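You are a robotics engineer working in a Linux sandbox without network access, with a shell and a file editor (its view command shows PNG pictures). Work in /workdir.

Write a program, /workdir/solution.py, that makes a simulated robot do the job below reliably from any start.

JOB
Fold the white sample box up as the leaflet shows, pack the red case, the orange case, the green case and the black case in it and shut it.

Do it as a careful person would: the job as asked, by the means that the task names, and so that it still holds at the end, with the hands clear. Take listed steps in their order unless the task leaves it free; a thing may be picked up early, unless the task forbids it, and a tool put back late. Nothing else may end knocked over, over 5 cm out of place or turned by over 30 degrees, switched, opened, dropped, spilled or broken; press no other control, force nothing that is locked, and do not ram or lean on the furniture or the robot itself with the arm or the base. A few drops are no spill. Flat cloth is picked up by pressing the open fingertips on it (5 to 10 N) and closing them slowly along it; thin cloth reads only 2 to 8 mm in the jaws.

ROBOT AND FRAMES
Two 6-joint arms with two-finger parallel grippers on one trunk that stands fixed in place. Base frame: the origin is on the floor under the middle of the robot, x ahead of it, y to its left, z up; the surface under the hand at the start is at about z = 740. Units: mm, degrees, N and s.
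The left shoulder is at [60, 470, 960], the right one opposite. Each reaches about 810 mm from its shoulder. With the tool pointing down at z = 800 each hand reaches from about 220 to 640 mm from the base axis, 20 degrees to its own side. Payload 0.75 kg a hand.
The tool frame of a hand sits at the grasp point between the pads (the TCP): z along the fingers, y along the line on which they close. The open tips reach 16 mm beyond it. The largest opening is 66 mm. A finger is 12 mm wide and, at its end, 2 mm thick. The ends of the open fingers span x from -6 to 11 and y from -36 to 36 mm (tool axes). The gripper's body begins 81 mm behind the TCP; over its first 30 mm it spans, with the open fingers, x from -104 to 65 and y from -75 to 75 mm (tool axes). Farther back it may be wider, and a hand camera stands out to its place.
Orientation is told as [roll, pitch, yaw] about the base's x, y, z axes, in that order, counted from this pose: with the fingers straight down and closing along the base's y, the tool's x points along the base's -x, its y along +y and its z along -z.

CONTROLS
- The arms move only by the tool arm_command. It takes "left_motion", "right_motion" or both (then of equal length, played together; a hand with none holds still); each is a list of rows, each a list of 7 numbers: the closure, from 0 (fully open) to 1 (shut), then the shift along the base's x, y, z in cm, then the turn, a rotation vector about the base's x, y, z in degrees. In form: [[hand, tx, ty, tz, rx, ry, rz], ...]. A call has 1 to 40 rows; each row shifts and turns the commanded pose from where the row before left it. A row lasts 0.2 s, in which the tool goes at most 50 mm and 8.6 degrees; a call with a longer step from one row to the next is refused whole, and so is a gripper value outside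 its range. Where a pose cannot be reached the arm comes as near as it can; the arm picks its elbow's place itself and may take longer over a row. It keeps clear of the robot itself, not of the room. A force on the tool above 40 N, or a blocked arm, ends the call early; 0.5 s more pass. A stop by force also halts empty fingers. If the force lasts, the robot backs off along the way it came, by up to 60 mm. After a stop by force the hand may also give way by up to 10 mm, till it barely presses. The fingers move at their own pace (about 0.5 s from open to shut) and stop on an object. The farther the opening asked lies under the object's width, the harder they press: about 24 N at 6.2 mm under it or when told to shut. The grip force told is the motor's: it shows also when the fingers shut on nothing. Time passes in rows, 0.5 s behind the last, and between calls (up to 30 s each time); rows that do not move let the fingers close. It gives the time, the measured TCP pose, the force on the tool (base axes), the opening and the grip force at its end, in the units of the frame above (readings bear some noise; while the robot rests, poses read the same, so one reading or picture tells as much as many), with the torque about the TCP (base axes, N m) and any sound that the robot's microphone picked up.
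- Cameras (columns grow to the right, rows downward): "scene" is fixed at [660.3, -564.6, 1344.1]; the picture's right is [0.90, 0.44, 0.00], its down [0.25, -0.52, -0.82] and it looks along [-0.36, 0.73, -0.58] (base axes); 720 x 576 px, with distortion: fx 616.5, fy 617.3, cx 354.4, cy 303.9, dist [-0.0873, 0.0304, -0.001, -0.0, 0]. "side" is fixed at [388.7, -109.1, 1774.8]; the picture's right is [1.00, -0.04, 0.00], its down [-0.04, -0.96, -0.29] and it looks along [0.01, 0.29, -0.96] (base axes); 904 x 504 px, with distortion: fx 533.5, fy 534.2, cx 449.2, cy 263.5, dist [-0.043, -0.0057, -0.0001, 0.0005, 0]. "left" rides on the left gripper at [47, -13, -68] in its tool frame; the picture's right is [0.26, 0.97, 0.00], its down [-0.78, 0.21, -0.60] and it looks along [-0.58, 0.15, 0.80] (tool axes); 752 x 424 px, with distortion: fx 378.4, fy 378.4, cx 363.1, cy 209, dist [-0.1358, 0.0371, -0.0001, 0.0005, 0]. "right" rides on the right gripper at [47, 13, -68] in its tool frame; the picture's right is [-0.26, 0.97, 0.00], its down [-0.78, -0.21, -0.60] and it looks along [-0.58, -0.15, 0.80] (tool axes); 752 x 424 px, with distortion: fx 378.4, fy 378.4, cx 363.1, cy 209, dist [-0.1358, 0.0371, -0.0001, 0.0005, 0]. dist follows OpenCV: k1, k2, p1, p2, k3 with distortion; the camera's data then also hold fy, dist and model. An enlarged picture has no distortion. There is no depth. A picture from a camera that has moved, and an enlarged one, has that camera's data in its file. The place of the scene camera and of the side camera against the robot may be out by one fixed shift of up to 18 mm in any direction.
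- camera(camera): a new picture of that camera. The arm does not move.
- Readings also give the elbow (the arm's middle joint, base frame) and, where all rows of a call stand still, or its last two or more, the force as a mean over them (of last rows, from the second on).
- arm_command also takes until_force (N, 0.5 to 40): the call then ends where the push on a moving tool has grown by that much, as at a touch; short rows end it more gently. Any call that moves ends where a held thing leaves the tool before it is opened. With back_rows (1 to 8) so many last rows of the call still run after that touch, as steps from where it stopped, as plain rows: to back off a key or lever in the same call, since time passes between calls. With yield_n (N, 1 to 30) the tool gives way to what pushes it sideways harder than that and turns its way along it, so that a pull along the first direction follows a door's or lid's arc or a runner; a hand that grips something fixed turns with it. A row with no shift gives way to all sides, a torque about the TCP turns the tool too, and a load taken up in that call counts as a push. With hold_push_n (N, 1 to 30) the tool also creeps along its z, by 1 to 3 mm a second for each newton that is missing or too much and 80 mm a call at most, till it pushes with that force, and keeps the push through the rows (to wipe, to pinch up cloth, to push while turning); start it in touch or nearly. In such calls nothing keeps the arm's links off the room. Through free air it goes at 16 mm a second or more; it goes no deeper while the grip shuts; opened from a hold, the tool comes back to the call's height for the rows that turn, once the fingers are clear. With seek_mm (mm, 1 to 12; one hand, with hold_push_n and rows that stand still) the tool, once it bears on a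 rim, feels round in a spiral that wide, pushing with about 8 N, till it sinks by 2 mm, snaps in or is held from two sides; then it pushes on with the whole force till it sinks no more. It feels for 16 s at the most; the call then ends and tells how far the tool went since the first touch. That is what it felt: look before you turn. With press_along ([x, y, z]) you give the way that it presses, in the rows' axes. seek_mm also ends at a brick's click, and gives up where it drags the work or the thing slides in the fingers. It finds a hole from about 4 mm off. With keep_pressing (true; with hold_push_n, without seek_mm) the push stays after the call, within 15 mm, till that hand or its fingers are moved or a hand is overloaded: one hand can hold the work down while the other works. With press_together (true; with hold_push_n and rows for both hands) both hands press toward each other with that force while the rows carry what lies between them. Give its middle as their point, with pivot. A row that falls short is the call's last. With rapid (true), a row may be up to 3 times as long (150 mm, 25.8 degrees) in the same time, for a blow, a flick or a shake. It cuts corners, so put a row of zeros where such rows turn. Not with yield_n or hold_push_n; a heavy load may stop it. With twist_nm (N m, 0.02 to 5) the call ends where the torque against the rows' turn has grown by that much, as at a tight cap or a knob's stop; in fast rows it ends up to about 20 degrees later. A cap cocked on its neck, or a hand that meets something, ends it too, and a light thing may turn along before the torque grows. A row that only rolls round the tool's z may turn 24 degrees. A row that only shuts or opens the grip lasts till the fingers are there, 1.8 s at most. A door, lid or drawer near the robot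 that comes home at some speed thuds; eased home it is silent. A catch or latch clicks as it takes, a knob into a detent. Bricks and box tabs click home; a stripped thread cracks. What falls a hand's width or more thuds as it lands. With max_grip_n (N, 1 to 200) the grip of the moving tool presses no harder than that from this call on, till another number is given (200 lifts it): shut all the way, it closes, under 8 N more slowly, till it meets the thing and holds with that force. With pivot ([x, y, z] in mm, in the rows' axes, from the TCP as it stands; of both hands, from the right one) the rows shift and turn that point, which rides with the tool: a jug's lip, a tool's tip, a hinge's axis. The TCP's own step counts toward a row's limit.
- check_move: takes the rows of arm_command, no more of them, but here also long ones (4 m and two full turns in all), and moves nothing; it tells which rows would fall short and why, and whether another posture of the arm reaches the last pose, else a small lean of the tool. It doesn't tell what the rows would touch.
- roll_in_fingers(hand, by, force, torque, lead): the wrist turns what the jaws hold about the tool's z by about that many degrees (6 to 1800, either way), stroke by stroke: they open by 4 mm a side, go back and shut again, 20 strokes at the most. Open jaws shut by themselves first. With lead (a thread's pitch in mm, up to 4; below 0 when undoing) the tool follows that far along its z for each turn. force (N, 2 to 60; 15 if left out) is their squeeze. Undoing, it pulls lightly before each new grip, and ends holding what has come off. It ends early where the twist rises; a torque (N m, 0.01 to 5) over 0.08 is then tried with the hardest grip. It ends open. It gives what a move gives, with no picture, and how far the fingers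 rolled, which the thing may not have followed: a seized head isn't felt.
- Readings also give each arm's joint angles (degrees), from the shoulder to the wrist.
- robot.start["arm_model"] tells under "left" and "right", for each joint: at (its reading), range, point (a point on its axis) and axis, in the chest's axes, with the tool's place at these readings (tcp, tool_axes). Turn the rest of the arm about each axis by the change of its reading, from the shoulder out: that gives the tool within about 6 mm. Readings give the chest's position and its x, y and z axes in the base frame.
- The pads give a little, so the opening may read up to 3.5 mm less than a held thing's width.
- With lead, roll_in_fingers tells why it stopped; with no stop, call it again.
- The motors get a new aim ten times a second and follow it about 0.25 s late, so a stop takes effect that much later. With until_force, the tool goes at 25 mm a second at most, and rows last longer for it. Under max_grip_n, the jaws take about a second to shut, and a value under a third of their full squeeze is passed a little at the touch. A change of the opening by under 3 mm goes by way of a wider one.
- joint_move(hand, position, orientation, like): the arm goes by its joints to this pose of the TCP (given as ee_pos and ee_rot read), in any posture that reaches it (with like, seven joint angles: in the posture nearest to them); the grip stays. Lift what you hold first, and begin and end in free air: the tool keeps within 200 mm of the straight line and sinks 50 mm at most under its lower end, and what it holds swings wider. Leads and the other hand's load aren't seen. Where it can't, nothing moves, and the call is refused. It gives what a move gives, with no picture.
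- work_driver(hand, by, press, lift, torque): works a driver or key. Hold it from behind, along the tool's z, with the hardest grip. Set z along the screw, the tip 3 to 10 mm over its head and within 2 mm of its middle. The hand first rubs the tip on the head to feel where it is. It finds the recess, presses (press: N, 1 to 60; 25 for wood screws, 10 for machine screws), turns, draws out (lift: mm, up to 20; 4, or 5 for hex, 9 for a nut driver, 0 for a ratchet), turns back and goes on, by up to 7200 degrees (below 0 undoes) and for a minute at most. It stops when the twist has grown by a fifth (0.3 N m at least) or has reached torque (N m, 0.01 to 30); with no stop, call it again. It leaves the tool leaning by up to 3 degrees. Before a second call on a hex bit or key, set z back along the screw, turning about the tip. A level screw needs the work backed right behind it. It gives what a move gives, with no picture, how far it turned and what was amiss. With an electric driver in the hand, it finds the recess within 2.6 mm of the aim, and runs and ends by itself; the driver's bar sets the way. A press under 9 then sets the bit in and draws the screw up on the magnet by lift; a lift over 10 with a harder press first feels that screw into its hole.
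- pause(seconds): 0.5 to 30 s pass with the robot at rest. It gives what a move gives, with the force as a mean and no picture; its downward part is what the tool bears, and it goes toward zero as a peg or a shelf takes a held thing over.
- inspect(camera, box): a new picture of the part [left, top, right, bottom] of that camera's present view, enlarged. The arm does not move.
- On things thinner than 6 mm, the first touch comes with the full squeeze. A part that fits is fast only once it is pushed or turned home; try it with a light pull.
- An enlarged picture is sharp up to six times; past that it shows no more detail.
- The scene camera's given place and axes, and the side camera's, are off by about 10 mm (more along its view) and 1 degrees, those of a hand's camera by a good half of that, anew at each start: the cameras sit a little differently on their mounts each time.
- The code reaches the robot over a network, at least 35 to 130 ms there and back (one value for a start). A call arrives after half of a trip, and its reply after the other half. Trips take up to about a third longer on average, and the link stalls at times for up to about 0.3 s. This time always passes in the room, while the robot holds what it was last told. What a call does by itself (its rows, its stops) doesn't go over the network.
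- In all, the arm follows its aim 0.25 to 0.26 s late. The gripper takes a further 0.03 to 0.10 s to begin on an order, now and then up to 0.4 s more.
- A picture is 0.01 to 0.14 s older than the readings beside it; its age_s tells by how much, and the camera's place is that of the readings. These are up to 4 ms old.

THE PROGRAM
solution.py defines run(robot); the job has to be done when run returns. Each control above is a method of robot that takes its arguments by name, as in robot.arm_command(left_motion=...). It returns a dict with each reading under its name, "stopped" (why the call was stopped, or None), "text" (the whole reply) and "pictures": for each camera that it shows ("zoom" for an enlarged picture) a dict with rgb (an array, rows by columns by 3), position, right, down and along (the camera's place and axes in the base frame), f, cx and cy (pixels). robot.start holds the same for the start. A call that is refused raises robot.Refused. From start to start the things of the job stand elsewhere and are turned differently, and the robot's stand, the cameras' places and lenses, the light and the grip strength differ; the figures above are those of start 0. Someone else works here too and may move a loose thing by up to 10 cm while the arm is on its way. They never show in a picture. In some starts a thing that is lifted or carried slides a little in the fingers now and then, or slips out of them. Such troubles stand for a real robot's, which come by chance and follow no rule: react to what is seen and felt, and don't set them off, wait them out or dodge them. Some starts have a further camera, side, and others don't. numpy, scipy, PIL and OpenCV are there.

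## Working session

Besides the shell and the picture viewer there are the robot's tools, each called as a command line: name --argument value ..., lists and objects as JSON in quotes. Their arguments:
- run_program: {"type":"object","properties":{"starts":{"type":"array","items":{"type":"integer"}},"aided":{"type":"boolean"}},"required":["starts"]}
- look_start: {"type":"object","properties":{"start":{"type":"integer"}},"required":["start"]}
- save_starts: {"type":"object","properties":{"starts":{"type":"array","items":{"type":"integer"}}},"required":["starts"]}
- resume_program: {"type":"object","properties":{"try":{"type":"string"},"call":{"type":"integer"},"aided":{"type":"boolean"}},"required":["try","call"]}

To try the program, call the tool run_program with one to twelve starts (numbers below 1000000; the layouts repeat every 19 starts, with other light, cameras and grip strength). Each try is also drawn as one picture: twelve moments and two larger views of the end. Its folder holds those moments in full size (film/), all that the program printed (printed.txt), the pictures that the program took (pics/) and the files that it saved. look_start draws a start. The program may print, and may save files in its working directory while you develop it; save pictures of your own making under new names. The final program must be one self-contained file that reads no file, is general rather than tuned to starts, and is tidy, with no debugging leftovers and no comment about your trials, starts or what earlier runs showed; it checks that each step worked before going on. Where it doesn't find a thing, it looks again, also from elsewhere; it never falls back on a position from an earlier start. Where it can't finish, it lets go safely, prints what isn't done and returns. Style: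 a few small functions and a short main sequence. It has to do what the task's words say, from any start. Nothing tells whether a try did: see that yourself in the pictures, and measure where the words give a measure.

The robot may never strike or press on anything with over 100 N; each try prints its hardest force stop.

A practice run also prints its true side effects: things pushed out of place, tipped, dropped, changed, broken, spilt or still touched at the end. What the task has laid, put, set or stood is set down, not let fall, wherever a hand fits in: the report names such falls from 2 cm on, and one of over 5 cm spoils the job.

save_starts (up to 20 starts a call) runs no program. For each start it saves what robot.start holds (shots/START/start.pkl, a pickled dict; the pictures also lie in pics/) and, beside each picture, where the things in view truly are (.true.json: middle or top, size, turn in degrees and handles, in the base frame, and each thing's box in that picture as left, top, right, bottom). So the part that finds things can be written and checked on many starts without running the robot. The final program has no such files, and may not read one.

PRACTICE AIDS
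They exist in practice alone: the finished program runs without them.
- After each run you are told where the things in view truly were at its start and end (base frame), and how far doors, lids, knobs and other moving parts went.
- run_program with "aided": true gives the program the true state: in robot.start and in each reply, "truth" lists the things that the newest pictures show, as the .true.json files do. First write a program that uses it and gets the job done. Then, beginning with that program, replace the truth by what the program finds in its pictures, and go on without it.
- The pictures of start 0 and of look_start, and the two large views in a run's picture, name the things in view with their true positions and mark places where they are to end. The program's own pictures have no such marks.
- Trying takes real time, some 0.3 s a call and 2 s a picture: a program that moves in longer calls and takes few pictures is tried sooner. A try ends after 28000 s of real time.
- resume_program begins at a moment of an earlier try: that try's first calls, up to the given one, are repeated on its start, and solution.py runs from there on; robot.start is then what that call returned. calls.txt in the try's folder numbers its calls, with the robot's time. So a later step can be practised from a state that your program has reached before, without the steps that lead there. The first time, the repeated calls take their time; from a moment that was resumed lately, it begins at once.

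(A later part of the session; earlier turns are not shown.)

```bash
cd /workdir && cat src/a_geo.py src/b_arm.py src/c_box.py
```

```text
import contextlib
import functools
import itertools
import re

import cv2
import numpy as np
from scipy.optimize import linear_sum_assignment

X, Y, Z = np.eye(3)
DOWN = np.diag([-1., 1., -1.])


# ---------------------------------------------------------------- geometry
def turn(vector):
    """Rotation matrix of a rotation vector in degrees."""
    return cv2.Rodrigues(np.radians(np.asarray(vector, float)))[0]


def turn_of(rotation):
    """Rotation vector in degrees of a rotation matrix."""
    return np.degrees(cv2.Rodrigues(np.ascontiguousarray(rotation))[0].ravel())


def frame(rotation=np.eye(3), origin=(0, 0, 0)):
    out = np.eye(4)
    out[:3, :3], out[:3, 3] = rotation, origin
    return out


def apply(pose, points):
    return np.asarray(points, float) @ pose[:3, :3].T + pose[:3, 3]


def about(point, vector):
    """Rigid turn by a rotation vector about a point."""
    rotation = turn(vector)
    return frame(rotation, point - rotation @ point)


def shifted(pose, shift):
    return frame(pose[:3, :3], pose[:3, 3] + shift)


def gap(a, b):
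    """Shift and turn that lead from pose a to pose b."""
    return np.r_[b[:3, 3] - a[:3, 3], turn_of(b[:3, :3] @ a[:3, :3].T)]


def advance(pose, step):
    return frame(turn(step[3:]) @ pose[:3, :3], pose[:3, 3] + step[:3])


def unit(v):
    return v / (np.linalg.norm(v, axis=-1, keepdims=True) + 1e-12)


def wrap(angle):
    return (angle + 180) % 360 - 180


def sin(angle):
    return np.sin(np.radians(angle))


def cos(angle):
    return np.cos(np.radians(angle))


def heading(v):
    return np.degrees(np.arctan2(v[1], v[0]))


def hand_pose(point, along, across):
    """Hand at a point, its fingers pointing along one direction and closing along another."""
    z = unit(np.asarray(along, float))
    y = unit(across - z * (z @ across))
    return frame(np.array([np.cross(y, z), y, z]).T, point)


# ---------------------------------------------------------------- arms
UPPER, FORE, HAND, KINK = 305.94, 300., 200., 11.31
OPEN = 66.
TABLE = 740.
CLEAR = TABLE + 95                          # fingertips this high pass over every fold of the open box
TIP = frame(origin=(2.7, 0, 16.5))          # middle of the fingertips' edges in the tool frame
LOW = np.array([-170, -95, 22, -168, 8, -168])
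HIGH = np.array([170, 66, 170, 168, 121, 168])
SOFTNESS = np.array([.5, .17, .19, 1.5, .7, 1.5])      # degrees per N m
BEAM = np.array([(-200, -600, 870), (200, 600, 912)])  # corners of the trunk's cross-beam
HULL = np.array([point for block in (                   # points on fingers, rail, motor, camera and wrist
    [(-14, 12), (-25, 25), (-60, -40)], [(-25, 20), (-75, 75), (-127, -85)], [(-107, -25), (-32, 32), (-160, -97)],
    [(25, 68), (-35, 35), (-115, -72)], [(-35, 35), (-35, 35), (-240, -127)])
    for point in itertools.product(*(np.linspace(*span, 4) for span in block))])
ARM_SIGMA = np.r_[.7, 1, 1, 2.5, 2.5, 2.5, .1, .2, 3, 3, 3, 7, 7, 12, .6, .6, .6]


def links(shoulder, q):
    """Joint points, joint axes and tool pose of an arm at joint angles q."""
    waist = turn(Z * q[0])
    fore = waist @ turn(Y * (q[1] + q[2]))
    rolled = fore @ turn(Z * q[3])
    tool = rolled @ turn(Y * q[4]) @ turn(Z * q[5])
    elbow = shoulder + UPPER * waist @ [sin(q[1] + KINK), 0, cos(q[1] + KINK)]
    wrist = elbow + FORE * fore[:, 2]
    points = np.array([shoulder, shoulder, elbow, wrist, wrist, wrist])
    axes = np.array([Z, waist[:, 1], waist[:, 1], fore[:, 2], rolled[:, 1], tool[:, 2]])
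    return points, axes, frame(tool, wrist + HAND * tool[:, 2])


def solve_joints(shoulder, tool):
    """Joint angles for a tool pose; beyond its reach the arm comes out straight."""
    w = tool[:3, 3] - HAND * tool[:3, 2] - shoulder
    d = np.clip(np.linalg.norm(w), 50, UPPER + FORE - .01)
    slope = heading([w[2], np.hypot(w[0], w[1])])
    upper = slope - np.degrees(np.arccos((UPPER ** 2 + d * d - FORE ** 2) / (2 * UPPER * d)))
    fore = slope + np.degrees(np.arccos((FORE ** 2 + d * d - UPPER ** 2) / (2 * FORE * d)))
    m = (turn(Z * heading(w)) @ turn(Y * fore)).T @ tool[:3, :3]
    return np.array([heading(w), upper - KINK, fore - upper + KINK, heading(m[:, 2]),
                     np.degrees(np.arccos(np.clip(m[2, 2], -1, 1))), heading([-m[2, 0], m[2, 1]])])


def weight_torques(q):
    """Rough torque of the arm's own weight about each joint."""
    points, axes, tool = links(np.zeros(3), q)
    masses = np.array([points[2], points[3], apply(tool, [-15, 0, -110])])
    carried = np.array([[0, 0, 0], [.9, .5, .8], [0, .5, .8], [0, 0, .8], [0, 0, .8], [0, 0, .8]])
    lever = carried @ masses - carried.sum(1)[:, None] * points
    return np.einsum('ij,ij->i', axes, np.cross(lever, -Z)) / 100


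def giving(shoulder, q, force):
    """How far each joint gives way when the fingertips push with this force."""
    points, axes, tool = links(shoulder, q)
    return SOFTNESS * (np.cross(axes, apply(tool, TIP[:3, 3]) - points) @ force) / 1000


class Failed(Exception):
    """A step of the job did not work."""


class Arm:
    """One arm: its calibrated fingertip pose, and moves that allow for sag and friction."""

    def __init__(self, robot, side, errors):
        self.robot, self.side, self.errors = robot, side, errors
        self.sign = 1 if side == 'left' else -1
        self.shoulder = np.array([60., 470. * self.sign, 960.])
        self.servo = np.array([[0, 0, .25, 0], [0, .2, .4, .1], [0, .15, .3, .08],
                               [0, .9, .35, 0], [0, .25, .35, 0], [0, .8, .35, 0]])
        self.servo_cov = np.array([np.diag([.3, g, .15, h]) ** 2 for g, h in
                                   [(0, 0), (.07, .03), (.1, .04), (.4, .1), (.3, .1), (.8, .1)]])
        self.read(robot.start)
        self.mount = np.linalg.inv(self.reading) @ camera_pose(robot.start['pictures'][side])
        self.way, self.grip, self.partner = np.zeros(6), OPEN, None
        self.resync()

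    def read(self, reply):
        roll, pitch, yaw = reply[self.side + '_ee_rot']
        rotation = turn(Z * yaw) @ turn(Y * pitch) @ turn(X * roll) @ DOWN
        self.reading = frame(rotation, reply[self.side + '_ee_pos'])
        self.q = solve_joints(self.shoulder, self.reading)
        self.joints, self.width = list(reply[self.side + '_joint angles']), reply[self.side + '_gripper_width']
        self.squeeze = reply[self.side + '_gripper_force']
        self.force = np.array(reply[self.side + '_contact_force'])

    def resync(self):
        """Take the arm's aim to be the one that would hold it where it is."""
        self.way, self.goal, self.push, self.adrift = np.zeros(6), self.q, np.zeros(3), True
        self.aim = links(self.shoulder, self.q - self.lag(self.q, self.way))[2]

    def reset_aim(self):
        """A stop leaves the aim only roughly known; in free air, set it anew."""
        m = self.aim[:3, :3] @ DOWN
        angles = [heading(m[2, :0:-1]), -np.degrees(np.arcsin(m[2, 0])), heading(m[:, 0])]
        with contextlib.suppress(self.robot.Refused):
            self.read(self.robot.joint_move(hand=self.side, position=self.aim[:3, 3].tolist(),
                                            orientation=list(map(float, angles)), like=self.joints))
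            self.adrift = False

    def true_tool(self, q, errors=None):
        e = self.errors if errors is None else errors
        bent = q + e[:6] + np.r_[0, e[6:8], 0, 0, 0] * weight_torques(q)
        return shifted(links(self.shoulder, bent)[2], e[8:11])

    def true_mount(self, errors=None):
        e = self.errors if errors is None else errors
        return self.mount @ frame(turn(e[14:17]), e[11:14])

    @property
    def tip(self):
        return self.true_tool(self.q) @ TIP

    def joints_for(self, tip):
        e = self.errors
        q = solve_joints(self.shoulder, shifted(tip @ np.linalg.inv(TIP), -e[8:11])) - e[:6]
        return q - np.r_[0, e[6:8], 0, 0, 0] * weight_torques(q)

    def slack(self, tip):
        """How far in degrees the joints stay from their limits at this fingertip pose."""
        q = self.joints_for(tip)
        return min((q - LOW).min(), (HIGH - q).min())

    def ease(self, tips):
        """How well these fingertip poses keep off the joints' limits, full stretch, the trunk and the table.
        Below zero they do not."""
        def margins(tip):
            hull, wrist = apply(tip, HULL), apply(tip, -Z * (HAND + TIP[2, 3]))
            return self.slack(tip), (598 - np.linalg.norm(wrist - self.shoulder)) / 4, \
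                np.linalg.norm(hull - np.clip(hull, *BEAM), axis=1).min() / 3 - 5, (hull[:, 2].min() - TABLE - 8) / 2

        leaps = abs(np.diff([self.joints_for(tip) for tip in tips], axis=0)).max(initial=0)
        return min(np.min([margins(tip) for tip in tips]), 180 - leaps)

    def viewing(self, pose, point, distance):
        """The pose, shifted so that the hand's camera sees a point from this far, just beyond the fingertips."""
        camera = pose @ np.linalg.inv(TIP) @ self.true_mount()
        pose = shifted(pose, point - camera[:3, 3] - distance * unit(camera[:3, 2] - .25 * camera[:3, 1]))
        return shifted(pose, Z * max(CLEAR - pose[2, 3], 0))

    def lag_terms(self, q, way):
        load = weight_torques(q)
        return np.c_[np.ones(6), load, -way, -way * abs(load)]

    def lag(self, q, way):
        """How far each joint stays off its aim after moving the given way."""
        return (self.lag_terms(q, way) * self.servo).sum(1)

    def learn(self, moved):
        seen = wrap(self.q - solve_joints(self.shoulder, self.aim)) - self.lag(self.q, self.way)
        for j, h in enumerate(self.lag_terms(self.q, self.way)):
            if moved[j] and abs(seen[j]) < 2.5 and not self.adrift:
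                cov = self.servo_cov[j] + np.diag([.08, 0, .03, 0]) ** 2
                gain = cov @ h / (h @ cov @ h + .15 ** 2)
                self.servo[j] += gain * seen[j]
                self.servo_cov[j] = cov - np.outer(gain, h @ cov)

    def rows_for(self, path, grips, pushes):
        """Command rows that carry the joints along a path, and the point of the path that each row aims at."""
        rows, aims, last = [], [], self.goal.copy()
        for k, (q, grip, push) in enumerate(zip(path, grips, pushes)):
            moving = abs(q - last) > .12
            self.way = np.where(moving, np.sign(q - last), self.way)
            last, give = np.where(moving, q, last), giving(self.shoulder, q, push)
            self.way[1:3] = np.where(abs(give) > .15, np.sign(give), self.way)[1:3]
            rows += self.rows_to(q - self.lag(q, self.way) + give, grip)
            aims += [k] * (len(rows) - len(aims))
        self.goal, self.push = path[-1], pushes[-1]
        return rows, aims

    def rows_to(self, joints, grip):
        aim = links(self.shoulder, joints)[2]
        step, self.aim = gap(self.aim, aim), aim
        self.grip = grip
        count = int(max(np.linalg.norm(step[:3]) / 49, np.linalg.norm(step[3:]) / 8.4)) + 1
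        row = np.r_[np.clip(1 - grip / OPEN, 0, 1), step[:3] / 10 / count, step[3:] / count]
        return [row.tolist()] * count

    def send(self, rows, **options):
        """Play the rows; gives the row at which something left the fingers, if it did."""
        for first in range(0, len(rows), 40):
            self.reply = self.robot.arm_command(**{self.side + '_motion': rows[first:first + 40]}, **options)
            self.read(self.reply)
            stop = self.reply['stopped']
            if stop:
                for arm in (self, self.partner):
                    arm.read(self.reply)
                    arm.resync()
                if 'left the tool' not in stop:
                    raise Failed(f'the {self.side} arm was {stop}')
                row = re.search(r'row (\d+)', stop)
                return first + int(row[1]) - 1 if row else min(first + 40, len(rows)) - 1

    def follow(self, tips, grip=None, speed=100., push=(0, 0, 0), free=True, **options):
        """Lead the fingertips through poses along straight lines, at about this many mm a second."""
        widths = np.broadcast_to(self.grip if grip is None else grip, len(tips))
        path, grips, pushes, force = [], [], [], self.push
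        pose, width = self.true_tool(self.goal) @ TIP, self.grip if np.ndim(grip) else widths[0]
        for tip, end_width, end_force in zip(tips, widths, np.broadcast_to(push, (len(tips), 3))):
            step = gap(pose, tip)
            count = int(np.ceil(max(np.linalg.norm(step[:3]), 4 * np.linalg.norm(step[3:]), .1,
                                    np.linalg.norm(end_force - force), abs(end_width - width)) / (speed * .2)))
            for share in np.arange(1, count + 1) / count:
                path.append(self.joints_for(advance(pose, step * share)))
                grips.append(width + (end_width - width) * share)
                pushes.append(force + (end_force - force) * share)
            pose, width, force = tip, end_width, end_force
        self.run(path, grips, pushes, free and not np.any(pushes), **options)

    def run(self, path, grips, pushes, free, **options):
        if (np.array(path) < LOW - 4).any() or (np.array(path) > HIGH + 4).any():
            raise Failed(f'the {self.side} arm cannot reach that far')
        before = self.q
        rows, aims = self.rows_for(path, grips, pushes)
        row = self.send(rows, **options)
        if row is not None:
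            rest = max(aims[row], 1) if len(path) > 1 else 0
            self.run(path[rest:], grips[rest:], pushes[rest:], False, **options)
        elif free:
            recent = path[-1] - ([before] + path)[max(len(path) - 4, 0)]
            self.learn((recent * self.way > .4) & ((self.q - before) * self.way > .3))

    def swing(self, tip, grip=None, clear=CLEAR):
        """Go to a pose through free air: up over the box, across with all joints turning evenly, and down."""
        def above(pose):
            return self.joints_for(shifted(pose, Z * max(clear - pose[2, 3], 0) * far))

        here = self.true_tool(self.goal) @ TIP
        far = np.linalg.norm(gap(here, tip) * [1, 1, 0, 1, 1, 1]) > 22
        stops, path, grips = [self.goal, above(here), above(tip), self.joints_for(tip)], [], []
        for leg, (start, end) in enumerate(zip(stops, stops[1:])):
            travel = gap(links(self.shoulder, start)[2], links(self.shoulder, end)[2])
            count = np.ceil(max(np.linalg.norm(travel[:3]) / 36, abs(end - start).max() / 10,
                                np.linalg.norm(travel[3:]) / 7.2, .1 * (leg == 1)) - .01)
            for share in np.arange(1, count + 1) / count:
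                q = start + (end - start) * share
                pose = self.true_tool(q) @ TIP
                path.append(above(pose) if leg == 1 and pose[2, 3] < clear - 3 else q)
                grips.append(self.grip if grip is None or leg == 0 else grip)
        self.run(path, grips, np.zeros((len(path), 3)), True)
        if self.adrift:
            self.reset_aim()

    def settle(self, tip, within=1.2, tries=4):
        """Correct what friction left over until the fingertips are at the pose."""
        goal = self.joints_for(tip)
        for _ in range(tries):
            left = gap(self.tip, tip)
            if np.linalg.norm(left[:3]) < within and np.linalg.norm(left[3:]) < 1.5:
                break
            short, aim = goal - self.q, solve_joints(self.shoulder, self.aim)
            moving = abs(short) > [.06, .07, .07, .2, .15, .4]
            way = np.where(moving, np.sign(short), self.way)
            reverse = self.lag(goal, self.way) - self.lag(goal, way)
            self.way, before = way, self.q
            self.send(self.rows_to(aim + short * moving + .8 * reverse, self.grip))
            self.learn((self.q - before) * way > .3)
        self.goal = goal if abs(goal - self.q).max() < .5 else self.q

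    def go(self, tip, grip=None, speed=120., within=1.2):
        self.follow([tip], grip, speed)
        self.settle(tip, within)

    def retreat(self):
        """Open the fingers where they are and rise."""
        for _ in range(3):
            with contextlib.suppress(Failed):
                self.follow([shifted(self.tip, Z * 2)], min(self.width + 16, OPEN), free=False, max_grip_n=200)
                return self.follow([shifted(self.tip, Z * max(CLEAR - self.tip[2, 3], 5))], free=False)

    def park(self):
        pose = hand_pose((320, 420 * self.sign, 950), -Z, Y)
        if np.linalg.norm(gap(self.tip, pose)) > 30:
            self.swing(pose, OPEN)


# ---------------------------------------------------------------- the box: panels of the flat blank, in mm
# The box frame sits in the middle of the bottom: x across, y toward the lid, z up.
HALF = 1.5                                  # half the card's thickness


def mirror(points):
    return [(-x, y) for x, y in points][::-1]


def both(points):
    return points + mirror(points)


SIDE = [(86.5, -66), (129.3, -66), (129.3, 66), (86.5, 66)]
FRONT_EAR = [(90, -65.7), (90, -120.9), (117.3, -120.9), (127.1, -101.5), (127.1, -65.7)]
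BACK_EAR = [(127.1, 65.7), (127.1, 97), (117.3, 116.6), (90, 116.6), (90, 65.7)]
WING = [(81.8, 119.3), (88.5, 120.6), (95.5, 125.3), (102, 132), (110, 144.5), (116.4, 157.2), (116.4, 220.3),
        (81.8, 233.8)]
PANELS = {  # name: parent, point on the crease, axis of the crease, outline
    'bottom': (None, (0, 0), (0, 0), both([(86.5, -69), (86.5, 69)])),
    'side+': ('bottom', (86.5, 0), (0, -1), SIDE),
    'side-': ('bottom', (-86.5, 0), (0, 1), mirror(SIDE)),
    'front ear+': ('side+', (108, -65.7), (-1, 0), FRONT_EAR),
    'front ear-': ('side-', (-108, -65.7), (-1, 0), mirror(FRONT_EAR)),
    'back ear+': ('side+', (108, 65.7), (1, 0), BACK_EAR),
    'back ear-': ('side-', (-108, 65.7), (1, 0), mirror(BACK_EAR)),
    'front': ('bottom', (0, -69), (-1, 0), both([(87.7, -112.5), (87.7, -69)])),
    'rim': ('front', (0, -112.1), (-1, 0), both([(83, -118.8), (83.3, -112.1)])),
    'inner': ('rim', (0, -118.8), (-1, 0), both([(80.4, -159.2), (83, -118.8)])),
    'back': ('bottom', (0, 69), (1, 0), both([(86, 69), (86, 112.3)])),
    'lid': ('back', (0, 112.1), (1, 0), both([(82, 112.1), (82, 240)])),
    'wing+': ('lid', (81.8, 186), (0, -1), WING),
    'wing-': ('lid', (-81.8, 186), (0, 1), mirror(WING)),
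    'flap': ('lid', (0, 239.8), (1, 0), both([(77, 239.8), (64.7, 275.3)])),
}
NAMES = list(PANELS)
CUT_EDGES = {
    'side+': SIDE, 'front ear+': FRONT_EAR, 'back ear+': BACK_EAR, 'wing+': WING,
    'front': [(87.7, -112.5), (87.7, -74)],
    'inner': [(0, -159.2), (30, -159.2), (32, -162.3), (63, -162.3), (65, -159.2), (80.4, -159.2), (83, -119)],
    'back': [(86, 69), (86, 112.3)],
    'flap': [(77, 240.5), (64.7, 275.3), (0, 275.3)],
    'bottom': [(29, -64.7), (29, -59.4), (66, -59.4), (66, -64.7), (29, -64.7)],
}


def points_along(line, spacing):
    """Evenly spaced points on a polyline, each with the line's direction."""
    out = []
    for a, b in zip(np.array(line[:-1], float), np.array(line[1:], float)):
        count = int(round((np.linalg.norm(b - a) - 1.5) / spacing))
        out += [np.r_[a + (b - a) * (k + .5) / count, unit(b - a)] for k in range(count)]
    return out


def ancestry(name):
    return [] if name == 'bottom' else ancestry(PANELS[name][0]) + [name]


EDGES = np.array([np.r_[NAMES.index(panel), point] for name, line in CUT_EDGES.items()
                  for panel, cut in ((name, line), (name.replace('+', '-'), mirror(line)))
                  for point in points_along(cut, 3.)])
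CARRIED_BY = np.array([[crease in ancestry(name) for crease in NAMES[1:]] for name in NAMES])


def crease(name):
    """Point on a panel's crease and the crease's axis, in the flat blank."""
    return np.r_[PANELS[name][1], 0.], np.r_[PANELS[name][2], 0.]


def panel_frames(pose, angles):
    frames = [pose]
    for name, angle in zip(NAMES[1:], angles):
        point, axis = crease(name)
        frames.append(frames[NAMES.index(PANELS[name][0])] @ about(point, axis * angle))
    return np.array(frames)


def hidden(frames, eye, points, owners):
    """Which points some other panel hides from the eye."""
    out = np.zeros(len(points), bool)
    for k, name in enumerate(NAMES):
        back = np.linalg.inv(frames[k])
        e, p, outline = apply(back, eye), apply(back, points), np.array(PANELS[name][3])
        face = np.sign(e[2]) * HALF
        share = (e[2] - face) / (e[2] - p[:, 2] + 1e-9)
        offset = (e[:2] + share[:, None] * (p[:, :2] - e[:2]))[:, None] - outline
        side = unit(np.roll(outline, -1, 0) - outline)
        inside = (offset[..., 1] * side[:, 0] - offset[..., 0] * side[:, 1]).min(1) > -1
        out |= inside & (share > 0) & ((p[:, 2] - face) * np.sign(e[2]) < -.7) & (owners != k)
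    return out


def box_edges(frames, camera):
    """Visible points on the cut edges: panel, place, direction along the edge, direction off the card."""
    k, eye = EDGES[:, 0].astype(int), camera[:3, 3]
    face = HALF * np.sign(np.einsum('ij,ij->i', eye - frames[:, :3, 3], frames[:, :3, 2]))[k]
    points = np.einsum('nij,nj->ni', frames[k, :3, :3], np.c_[EDGES[:, 1:3], face]) + frames[k, :3, 3]
    along = np.einsum('nij,nj->ni', frames[k, :3, :2], EDGES[:, 3:5])
    outward = np.cross(along, frames[k, :3, 2])
    seen = ~hidden(frames, eye, points, k) & ((points - eye) @ camera[:3, 2] > 20)
    return k[seen], points[seen], along[seen], outward[seen]


def finger_edges(width):
    """Points on the fingers' outlines in the tool frame: place, direction along, direction into the finger."""
    near, far = np.array([7.7, .6, 16.5]), np.array([-2.3, 0, 16.5])
    lines = [([far, near - .6 * Y], 1., -Z + .3 * Y), ([near, near + [7.6, 18.8, -40]], 2., -X - Y),
             ([far, far + [-14.8, 4, -40]], 2., X + Y)]
    out = np.array([np.r_[p, inward] for line, spacing, inward in lines for p in points_along(line, spacing)])
    out[:, 1] += width / 2
    out = np.r_[out, out * np.tile([1, -1, 1], 3)]
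    return out[:, :3], out[:, 3:6], out[:, 6:]
```

```bash
cd /workdir && cat src/e_fold.py
```

```text
# ---------------------------------------------------------------- folding
# A stance is the way round (1 or -1) that a hand stands on a crease.
# A path is a list of stages; a stage is a speed and a list of (fingertip pose, opening, downward push).
INNER, MIDDLE, OUTER = -1, 0, 1


def hinge(frames, name):
    """Frame on a panel's crease: x along it, y toward the panel when flat, z up from its parent."""
    point, axis = crease(name)
    return frames[NAMES.index(PANELS[name][0])] @ frame(np.array([axis, np.cross(Z, axis), Z]).T, point)


def jaws(place, stance, finger, y, z, roll, width, push=0., order=None, shove=0.):
    """Waypoint with one fingertip at (y, z) of a hinge frame; a positive roll raises the outer finger."""
    rotation = turn(X * roll) @ hand_pose(Z, -Z, Y * stance)[:3, :3]
    middle = np.array([0, y, z]) - finger * width / 2 * np.array([0, cos(roll), sin(roll)])
    return place @ frame(rotation, middle), width if order is None else order, -push * Z - shove * place[:3, 1]


def perform(arm, path, **options):
    for speed, points in path:
        poses, widths, pushes = zip(*points)
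        if speed:
            arm.follow(poses, widths, speed, pushes, free=speed >= 100, **options)
        else:
            arm.swing(poses[0], widths[0])


def opening(length, inside, roll, angle):
    """Opening at which the outer finger touches a flap while the inner one stands this far inside its crease."""
    lead = angle - roll
    at_edge = length * cos(lead) + inside * cos(roll) + HALF * sin(lead) - .1 * (length * sin(lead) - inside * sin(roll))
    at_tip = (HALF + inside * sin(angle) + HALF * cos(angle)) / sin(max(lead, 60))
    return max(at_edge, at_tip) if lead > 70 else at_edge


def stroke_steps(length, rest, inside):
    """Angle of the flap, roll of the hand and opening in a stroke. The flap's edge sticks to the pad until it is
    steep enough to slide up it."""
    height, steps = max(length * sin(rest) - HALF * cos(rest) - HALF, 0), []
    for roll in np.arange(0, 41 if rest < 8 else 49, 4):
        lead = np.degrees(np.arcsin(min((height + inside * sin(roll)) / length, sin(72))))
        steps.append((roll + lead, roll))
    if lead > 58:
        steps += [(angle, min(roll, 150 - .7 * angle)) for angle in np.arange(roll + lead + 6, 95 + 2 * inside, 6)]
    return [(angle, roll, opening(length, inside, roll, angle)) for angle, roll in steps if angle <= 146]


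def between(place, stance, inner, outer, push=0., load=0.):
    """Waypoint with the two fingertips at these (y, z) of a hinge frame."""
    span = np.subtract(outer, inner)
    width = min(np.linalg.norm(span), OPEN)
    return jaws(place, stance, INNER, *inner, heading(span), width, push, max(width - load, 0))


def let_go(arm, place, stance, inside, roll, by):
    """Open the fingers round the inner one, so that the flap springs back without dragging the box, and rise."""
    def at(width, z=HALF, push=0., order=None):
        return jaws(place, stance, INNER, -inside, z, roll, min(width, OPEN), push, order)

    widths = np.linspace(arm.width, min(arm.width + by, OPEN), int(by / 5) + 2)
    perform(arm, [(90, [at(widths[0], push=8, order=arm.grip)] + [at(width, push=8) for width in widths[1:]] +
                   [at(widths[-1], 6), jaws(place, stance, INNER, -inside, 60, min(roll, 20), OPEN)])], max_grip_n=200)


def inner_finger(arm, place):
    """Where the inner fingertip stands in a hinge frame."""
    tip = np.linalg.inv(place) @ arm.tip
    return tip[:3, 3] - tip[:3, 1] * np.sign(tip[1, 1]) * arm.width / 2


def stroke(arm, place, stance, length, rest, hold, bias):
    """One finger holds the card down inside a crease while the other takes the flap by its edge and folds it over."""
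    def at(roll, width, order=None, z=HALF, force=None, out=0., shove=0.):
        return jaws(place, stance, INNER, out - inside, z, roll, width, push if force is None else force, order, shove)

    push, out = np.interp(rest, [8, 20, 40], [20, 17, 15]), 5 * (rest > 8)
    inside = min(OPEN - 5 - length * cos(rest) - HALF * sin(rest), length - 3)
    width = stroke_steps(length, rest, inside)[0][2]
    first, start = np.interp(rest, [2, 6, 15], [bias - 170 / width, -120 / width, -.5]), min(width + 10, OPEN)
    perform(arm, [(0, [at(first, OPEN, z=65, force=0, out=out)]),
                  (100, [at(first, OPEN, z=28, force=0, out=out), at(first, start, z=9, force=0)])])
    arm.settle(at(first, start, z=9)[0], 3., 1)
    perform(arm, [(50, [at(first, start, z=1, force=0), at(first, start, force=15)])])
    log('  land', inner_finger(arm, place), 'in %.1f' % inside, arm.force.round())  #D
    place = place @ frame(origin=Z * np.clip(inner_finger(arm, place)[2] - HALF, -3, 3))
    perform(arm, [(90, [at(first, width, width - 9)] * 2)], max_grip_n=8)
    inside -= np.clip(width - arm.width + .5, -3, 6)
    place = place @ frame(origin=Y * (inner_finger(arm, place)[1] + inside))
    log('  held inside %.1f w %.1f sq %.0f' % (inside, arm.width, arm.squeeze))  #D
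    steps = stroke_steps(length, rest, inside)
    spare = arm.width - steps[0][2]
    points = [at(roll, width + spare, width + spare - np.interp(angle, [70, 115], [9, 3.2]), shove=2) for angle, roll, width in steps]
    points = [(pose, order, force) for (pose, _, force), order in zip(points, np.minimum.accumulate([p[1] for p in points]))]
    gentle = sum(angle < 100 for angle, *_ in steps)
    perform(arm, [(35, points[1:gentle])], max_grip_n=8)
    if points[gentle:]:
        perform(arm, [(35, points[gentle:])], max_grip_n=200)
    angle, roll, _ = steps[-1]
    log('  part %.0f' % angle, inner_finger(arm, place), 'w %.1f/%.1f sq %.0f' % (arm.width, steps[-1][2], arm.squeeze))  #D
    arm.robot.pause(seconds=hold)
    let_go(arm, place, stance, inside, roll, np.interp(angle, [40, 90, 140], [8, 20, 45]))


def sweep(arm, place, stance, length, rest, goal, hold):
    """Fold a flap that already stands right over, the outer fingertip circling the crease."""
    inner = (-min(length + 4, OPEN - 3 - length * (cos(rest) - .1)), HALF)

    def at(angle, push=14.):
        radius, off = np.interp(angle, [rest, 100, 180], [12, 26, 28]), np.interp(angle, [rest, 100], [12, 2])
        return between(place, stance, inner, radius * np.array([cos(angle), sin(angle)]) +
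                       off * np.array([sin(angle), -cos(angle)]), push)

    def open_at(z, push=0., wide=0.):
        return jaws(place, stance, INNER, inner[0] + wide, z, 1, OPEN, push)

    perform(arm, [(0, [open_at(75, wide=9)]), (100, [open_at(28, wide=9), open_at(9, wide=1)]), (40, [open_at(1), open_at(1, 13)]),
                  (55, [at(angle) for angle in np.linspace(rest + 10, goal, 14)])])
    log('  sweep', inner_finger(arm, place), arm.width, arm.squeeze, 'd %.0f' % inner[0])  #D
    arm.robot.pause(seconds=hold)
    perform(arm, [(90, [at(angle, 9) for angle in np.linspace(goal, 85, 8)] + [jaws(place, stance, INNER, inner[0], 5, 15, OPEN)]),
                  (100, [jaws(place, stance, INNER, inner[0], 70, 10, OPEN)])])


def ray(angle, length):
    return length * np.array([cos(angle), sin(angle)])


def leaning(point, stance, lean):
    """The waypoint with the hand leaning along the wall, away from the hinge frame's middle."""
    pose, *rest = point
    return pose @ frame(turn(Y * lean * stance), -Z * 5 * abs(sin(lean))), *rest


def raise_path(place, stance, lean, front, slope):
    """The outer pad tilts the inner wall upright; the fingers pinch it and draw the front wall up against the ears."""
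    def at(point, roll, width, order=None):
        return leaning(jaws(place @ frame(origin=X * 8), stance, OUTER, *point, roll, width, 0, order), stance, lean)

    angles = np.linspace(min(max(slope - 14, 5), 70), 85, 7)
    tips = [ray(front, 43) + ray(angle, np.interp(angle, [5, 45, 85], [36, 30, 22])) for angle in angles]
    rolls = np.interp(angles, [20, 85], [-30, 0])
    return [at(tips[0] + (26, 70), rolls[0], 48), at(tips[0] + (19, 4), rolls[0], 48), at(tips[0] + (9, 0), rolls[0], 48)] + \
        [at(*way) for way in zip(tips, rolls, np.linspace(48, 20, 7))] + \
        [at(ray(angle, 44) + (1.5, 21), 0, 3, 0) for angle in (front, *np.linspace(front, 100, 8))] + \
        [at((20, 68), 0, 28), at((44, 64), -10, 44), at((52, 105), -10, 44)]


def roll_path(place, stance, lean, front, slope):
    """The inner finger leads the inner wall over the ears and turns it down, while the outer finger comes down behind
    the front wall and backs it."""
    start, z = max(43 * cos(front) + max(47 * cos(slope), 0) + 20, 40), np.interp(slope, [100, 140], [46, 36])
    ways = [((y, height + 19), (y + 29, height)) for y, height in ((start + 8, 88), (start, z), (5, z), (-17, z))] + \
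        [((-30, 56), (1, 35), 2), ((-37, 46), (-1, 24), 5), ((-35, 34), (-1, 19), 6), ((-28, 24), (0, 18), 6),
         ((-18, 19), (1, 18), 4), ((-8, 18), (2, 18), 0, 10), ((-8, 18), (2, 18), 0, 3), ((-8, 13), (2, 13), 12, 3)]
    return [leaning(between(place @ frame(origin=X * 38), stance, *way), stance, lean) for way in ways]


def pin_path(place, stance, lean, inside):
    """Shut fingers come down on the bottom and hold it, leaning away from the other hand."""
    return [leaning(jaws(place @ frame(origin=X * -16), stance, MIDDLE, -inside, z, 30, 10, push), stance, -lean)
            for z, push in ((85, 0), (11, 0), (2, 0), (3, 15))]


def anchor_path(place, stance, lean):
    """The fingers come down over the front wall, pinch it and hold the box down."""
    return [leaning(jaws(place @ frame(origin=X * 45), stance, MIDDLE, -3.3, z, 0, width, push, order), stance, lean)
            for z, width, order, push in ((90, 34, 34, 0), (28, 34, 34, 0), (28, 10, 0, 0), (28, 10, 0, 7))]


def stop_path(place, stance, lean):
    """Both fingertips stand just before the front wall, so that the box cannot slide away from the other hand."""
    return [(place @ hand_pose((0, y, z), (0, -sin(lean), -cos(lean)), X * stance), OPEN, 0 * Z) for y, z in ((45, 90), (20, 22), (5, 22))]


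EAR_SWEEPS = [  # the standing finger's place; angles of the ear, and the other finger's reach, distance and roll at each
    ((22, 32), (-8, 130), (15, 37), (21, 2), (5, 5)),
    ((59, 22), (55, 95, 125, 148), (37, 38, 38, 38), (15, 7, 5, 4), (3, 12, 24, 28))]


def ear_path(box, name, plan, start, goal, stance):
    """One finger stands on the bottom inside a corner while the other sweeps the ear round and back."""
    def at(angle, z=HALF, push=14., wide=0.):
        reach, off, roll = (np.interp(angle, angles, column) for column in columns)
        places = stand, ray(angle - 90, reach) - ray(angle, off)
        a, b = ((np.array([86.5, 65.7]) - p) * np.sign(PANELS[name][1]) for p in places)
        place = box @ frame(turn(Z * (heading(b - a) - 90)), np.r_[a, 0])
        return jaws(place, stance, INNER, wide, z, roll, min(np.linalg.norm(b - a) / cos(roll) + wide, OPEN), push)

    (stand, angles, *columns), end = plan, goal - 81
    return [(0, [at(start, 70, 0, 13)]), (100, [at(start, 22, 0, 13), at(start, 8, 0, 2)]), (50, [at(start, 1, 0), at(start)]),
            (80, [at(angle) for angle in np.linspace(start, goal, 16)] + [at(goal)] * 15 * (goal > 140)),
            (110, [at(angle) for angle in np.linspace(goal, end, 10)] + [at(end, 5, 0), at(end, 70, 0)])]
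```

```bash
cd /workdir && cat src/f_steps.py
```

```text
# ---------------------------------------------------------------- the tray
FINGER_PLACES = np.array([(-138, 0), (138, 0), (0, -168)])      # where a finger comes down beside the blank
FOLDS = {  # length of the flap, angle at which it should stay, angle to which it is bent for that
    'side': (42.8, 78, 146), 'rim': (47.1, 12, 146), 'wing': (34.6, 85, 160), 'flap': (35.5, 91, 168)}


def outlooks(world):
    """Pictures of the table: from the fixed cameras with the arms out of the way, then from the hands."""
    for arm in world.arms.values():
        arm.park()
    yield from map(world.view, world.misses)
    for arm in world.arms.values():
        for x, y in ((420, 200), (420, 0), (560, 100)):
            world.aim(arm, np.array([x, y * arm.sign, TABLE]), 380)
            yield world.view(arm.side)
        arm.park()


def find_blank(world):
    first = [View(name, world.robot.start['pictures'][name]) for name in world.misses]
    for view in itertools.chain(first, outlooks(world)):
        for y in (150, -150):
            world.place(430, y, 0)
            if world.look(view, shift=260, spin=180):
                return
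    raise Failed('the flat box was not found')


def outline(points):
    return cv2.convexHull(np.array(points, 'f4')[:, :2].copy())


def depth_in(hull, point):
    return cv2.pointPolygonTest(hull, (float(point[0]), float(point[1])), True)


def crowding(world, shape, pose, fingers):
    """How far the cases would be in the way of the box, or of fingers beside it, if it stood at this pose."""
    cases = [apply(np.linalg.inv(pose), case[:3, 3]) for case in world.cases.values()]
    return sum(max(depth_in(shape, case) + 42, 65 - np.linalg.norm(case[:2] - fingers, axis=1).min(), 0) for case in cases)


def footprint(world):
    return outline(apply(np.linalg.inv(world.box()), world.corners()))


def choose_station(world, arm):
    """A pose for folding, near the blank's own: well within the arm's reach, off the robot and clear of the cases."""
    def cost(pose):
        across, along, _ = apply(np.linalg.inv(box), pose[:3, 3])
        return max(across * np.sign(box[0, 0]), .3 * abs(across)) + .2 * abs(along) + 3 * max(380 - pose[0, 3], 0) + \
            1.5 * crowding(world, shape, pose, FINGER_PLACES) + 1.5 * max(np.linalg.norm((pose[:3, 3] - arm.shoulder)[:2]) - 415, 0)

    box, shape = world.box(), footprint(world)
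    return min((frame(box[:3, :3], spot) for spot in level_grid((400, 230 * arm.sign), 110, box[2, 3], 10).reshape(-1, 3)), key=cost)


def survey(world):
    """Find the box and the cases, and choose the hand that folds and a clear place for that."""
    find_blank(world)
    arm = min(world.arms.values(), key=lambda arm: np.linalg.norm(world.state[:3] - arm.shoulder))
    arm.partner.park()
    world.calibrate(arm)
    arm.park()
    for view in map(world.view, world.misses):
        world.look(view, shift=27, spin=6)
        note_cases(world, view)
    world.table = outline([*world.corners(), *(case[:3, 3] for case in world.cases.values())])
    world.station = choose_station(world, arm)
    log('station', world.station[:2, 3], {c: p[:2, 3] for c, p in world.cases.items()})  #D
    return arm


def attempt(move, arm, *details):
    """Make a move on the box; if the arm is stopped, let go and rise."""
    try:
        return move(arm, *details)
    except Failed as failure:
        log('FAIL', failure)  #D
        arm.retreat()


def handiest(arm, poses_for, box):
    """The slack that a move on the box leaves the joints, and the stance that suits it better."""
    def merit(stance):
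        poses = poses_for(box, stance)
        return min(5, *map(arm.slack, poses)) - .001 * abs(arm.joints_for(poses[0])[5]), stance

    return max(map(merit, (1, -1)))


def rolling(name, box, stance):
    """Poses that a hand passes through in a stroke."""
    return [jaws(flat_hinge(box, name), stance, INNER, -22, 0, roll, 40)[0] for roll in (0, 30, 40, 45, 50)]


def drag(arm, start, end):
    """Slide the empty box over the table with the fingertips pressed on its bottom."""
    def at(point, z, push=0., pull=0.):
        pose, width, force = jaws(frame(turn(Z * heading(start - arm.shoulder)), point), 1, MIDDLE, 0, z, 0, 30, push)
        return pose, width, force + pull * unit(end - start)

    perform(arm, [(0, [at(start, 70)]), (100, [at(start, 9)]), (50, [at(start, 1), at(start, HALF, 13)]),
                  (80, [at(start + (end - start) * share, HALF, 13, 5) for share in (.1, 1)] + [at(end, HALF, 13)]),
                  (100, [at(end, 4), at(end, 70)])])


def slide(arm, start, end, walls, hold=.5):
    """Pinch one of these side walls, which sets it upright, and slide the box to another pose."""
    grips = [hand_pose((np.sign(PANELS[wall][1][0]) * 88, 5, 22), (0, -sin(tilt), -cos(tilt)), X * stance)
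             for tilt in (0, 10, -10, 20, -20, 30, -30) for wall in walls for stance in (1, -1)]
    stages = [advance(start, gap(start, end) * share) for share in (0, .5, 1)]
    grip = max(grips, key=lambda grip: min(6, *(arm.slack(pose @ grip) for pose in stages)) -
               .1 * max(np.ptp([arm.joints_for(pose @ grip)[5] for pose in stages]) - 150, 0))
    arm.swing(shifted(start @ grip, Z * 45), 32)
    arm.follow([start @ grip])
    arm.follow([start @ grip], 0)
    arm.follow([pose @ grip for pose in stages[1:]], speed=110, free=False)
    arm.robot.pause(seconds=hold)
    arm.follow([arm.tip], 26, free=False)
    arm.follow([shifted(arm.tip, Z * 60)], free=False)


def bring(world, arm, goal, spin=12, near=28):
    """Bring the box to a pose unless it is near it. While it is flat, it is only shifted."""
    for slack in (1, 1.3, 1.6):
        box, walls = world.box(), [wall for wall in ('side+', 'side-') if world.angle(wall) > 65]
        end = frame((goal if walls else box)[:3, :3], np.r_[goal[:2, 3], box[2, 3]])
        if np.linalg.norm(gap(box, end)[:2]) < near * slack and abs(gap(box, end)[5]) < spin * slack:
            return
        log('bring', gap(box, end))  #D
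        if walls:
            attempt(slide, arm, box, end, walls)
        else:
            attempt(drag, arm, box[:3, 3], end[:3, 3])
        world.place(*end[:2, 3], heading(end[:, 0]))
        world.doubt(4, *walls)
        world.track(arm)


def flat_hinge(box, name):
    return hinge(panel_frames(box, np.zeros(len(NAMES) - 1)), name)


def bring_for(world, arm, poses_for):
    """Bring the box to its station, turned just so far that the wrist suits a move. Gives the stance for the move."""
    def cost(pose):
        return abs(gap(world.station, pose)[5]) + 16 * pose[0, 1] - 20 * handiest(arm, poses_for, pose)[0]

    goal = min((world.station @ frame(turn(Z * spin)) for spin in range(-48, 49, 6)), key=cost)
    bring(world, arm, goal, *((16, 28) if handiest(arm, poses_for, world.box())[0] > 0 else (4, 14)))
    return handiest(arm, poses_for, world.box())[1]


def angles_of(name, most=108):
    return [{name: angle} for angle in range(-6, most, 3)]


def fold(world, arm, name):
    """Work a flap over, stroke by stroke, until it stays up."""
    length, wanted, peak = FOLDS[name.strip('+-')]
    for count in range(18):
        rest = world.angle(name) + .86 * world.angle('inner') * (name == 'rim')
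        if rest > wanted * (1 - .03 * max(count - 5, 0)):
            return
        stance = bring_for(world, arm, functools.partial(rolling, name))
        place = hinge(world.frames(), name)
        log('fold', name, '%.0f' % rest, stance)  #D
        if rest > 58 and peak > 146:
            attempt(sweep, arm, place, stance, length, rest, peak, 10)
        else:
            attempt(stroke, arm, place, stance, length, rest, 10 if 'side' in name and rest > 20 else .5, (-1.5, -3, 0, -4.5, 1.5)[count % 5])
        world.doubt(6, *(child for child in NAMES if PANELS[child][0] == name and 'ear' in child))
        world.track(arm, angles_of(name))
    raise Failed(f'the {name} fold does not stay up')


def sweep_ear(world, arm, name, *details):
    def poses_for(box, stance):
        return [point[0] for point in ear_path(box, name, *details, stance)[3][1][:16:5]]

    stance = bring_for(world, arm, poses_for)
    log('ear', name, details[1:])  #D
    attempt(perform, arm, ear_path(world.box(), name, *details, stance))
    world.doubt(6, PANELS[name][0])
    world.track(arm, angles_of(name), 36, 25)


def fold_ear(world, arm, name):
    """Sweep an ear in, and then past its place so that it stays square to its wall."""
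    for count in range(6):
        if count and world.angle(name) > 77 - 2 * count and far:
            return
        far = world.angle(name) > 48
        sweep_ear(world, arm, name, EAR_SWEEPS[int(far)], 55 if far else world.angle(name) - 3, (155 if 'back' in name else 149) if far else 126)
    raise Failed(f'the {name} does not stay in')


FRONT_MOVES = {  # path, hand, leans of the hand with the best first, and usual details of the path
    'pin': (pin_path, 'left', (15, 5), (76,)), 'raise': (raise_path, 'right', (30, 35, 40), (0, 15)),
    'roll': (roll_path, 'right', (30, 35, 40), (55, 85)), 'anchor': (anchor_path, 'right', (35, 40, 45), ()),
    'stop': (stop_path, 'right', (45, 55), ())}


def front_way(world, box, move):
    """How easy the best way of making a move on the front wall is, its stance and its lean."""
    path, side, leans, details = FRONT_MOVES[move]
    arm, rated = world.arms[side], []
    for (rank, lean), stance in itertools.product(enumerate(leans), (1, -1)):
        poses = [point[0] for point in path(flat_hinge(box, 'front'), stance, lean, *details)]
        inward = poses[-1][:3, 0] @ box[:3, 0] * arm.sign < 0
        rated.append((min(arm.ease(poses[1:-1:2] + poses[-1:]), 4) - .1 * rank - 1.5 * (not inward), stance, lean))
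    return max(rated)


def front_station(world):
    """A pose near the box's own, clear of the cases, at which one hand reaches the front wall and the other the bottom."""
    def cost(pose):
        move = gap(box, pose)
        return .15 * np.linalg.norm(move[:2]) + .2 * abs(move[5]) + .15 * pose[1, 3] + \
            sum(crowding(world, shape, advance(box, move * share), FINGER_PLACES[2:]) for share in (.35, .7, 1))

    box, shape = world.box(), footprint(world)
    poses = [frame(turn(Z * yaw), spot) for yaw in (15, 25, 35, 45) for spot in level_grid((400, 140, 0), 100, box[2, 3], 20).reshape(-1, 3)
             if spot[0] > 330 and np.linalg.norm(spot - world.arms['right'].shoulder) < 790]
    for pose in sorted(poses, key=cost):
        if all(front_way(world, pose, move)[0] > 2 for move in ('roll', 'raise', 'pin')):
            return pose
    raise Failed('there is no place where both hands reach the box')


def front_angles(world):
    """Angles of the front wall and of the inner wall against the table."""
    return world.angle('front'), sum(map(world.angle, ('front', 'rim', 'inner')))


def front_path(world, move):
    """The path of a move as a function of its details, for the box's pose at that time."""
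    _, stance, lean = front_way(world, world.box(), move)
    log(move, _, stance, lean, np.array(front_angles(world)))  #D
    return lambda *details: FRONT_MOVES[move][0](flat_hinge(world.box(), 'front'), stance, lean, *details)


def pin(arm, world, inside):
    """Hold the box's bottom down."""
    path = front_path(world, 'pin')(inside)
    perform(arm, [(0, path[:1]), (100, path[1:2]), (50, path[2:])])
    where(world, arm, 'pin')  #D
    return path


def approach(arm, world, move, *more):
    """Look at the front wall from the start of a move and go in; gives the rest of its path."""
    path_for = front_path(world, move)
    perform(arm, [(0, path_for(*front_angles(world), *more)[:1])])
    world.loosen(3, 1.5)
    world.look(world.view(arm.side), widest=20)
    CHEAT(world)  #D
    path = path_for(*front_angles(world), *more)
    perform(arm, [(100, path[:2])])
    arm.settle(path[1][0], 2, 2)
    return path[2:]


def raise_front(arm, world):
    path = approach(arm, world, 'raise')
    PLAY(arm, 45, path[:-3], 'pl', (2, 5, 8, 10, 13))  #D
    arm.robot.pause(seconds=8)
    perform(arm, [(70, path[-3:])])


def roll(arm, world):
    path = approach(arm, world, 'roll')
    PLAY(arm, 35, path, 'pr', (2, 3, 4, 5, 6, 7, 8, 9))  #D
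    arm.robot.pause(seconds=3)
    arm.follow([arm.tip], 40, 50, free=False)
    arm.retreat()


def calibrate_both(world):
    for arm in world.arms.values():
        if arm not in world.calibrated:
            arm.partner.park()
            world.calibrate(arm)


SPRUNG = [{'front': front, 'rim': rim, 'inner': inner}
          for rim, inner in ((15, 0), (38, 0), (62, 0), (70, 40)) for front in range(0, 96, 3)] + [{'front': 90, 'rim': 90, 'inner': 90}]


def locked(world):
    return world.angle('front') > 82 and world.angle('rim') + world.angle('inner') > 160


def lock_front(world):
    """Raise the front wall and roll the inner wall down over the ears until its tabs hold."""
    left, right = world.arms.values()
    world.station = front_station(world)
    log('station', world.station[:2, 3], heading(world.station[:, 0]))  #D
    for count in range(5):
        bring(world, left, world.station, 7, 14)
        calibrate_both(world)
        right.park()
        move, inside = (raise_front, 48) if world.angle('front') < 38 else (roll, 76)
        pinned = attempt(pin, left, world, inside)
        if pinned:
            attempt(move, right, world)
            attempt(perform, left, [(50, pinned[2:3]), (100, pinned[1::-1])])
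        right.park()
        for name, angle in (('side+', 84), ('side-', 84), ('front ear+', 80), ('front ear-', 80)):
            world.expect(name, angle, 7)
        world.track(left, SPRUNG)
        SNAP(left, 'pz')  #D
        if locked(world):
            log('LOCKED')  #D
            return
    raise Failed('the front wall does not lock')


def fold_tray(world, arm):
    for name in sorted(('side+', 'side-'), key=lambda name: -handiest(arm, functools.partial(rolling, name), world.station)[0]):
        fold(world, arm, name)
    for name in ('front ear+', 'back ear+', 'back ear-', 'front ear-'):
        fold_ear(world, arm, name)
    fold(world, arm, 'rim')
    for name in ('side+', 'side-'):
        attempt(slide, arm, world.box(), world.box(), [name], 10)
        world.expect(name, 84, 4)
        world.track(arm)
    lock_front(world)
```

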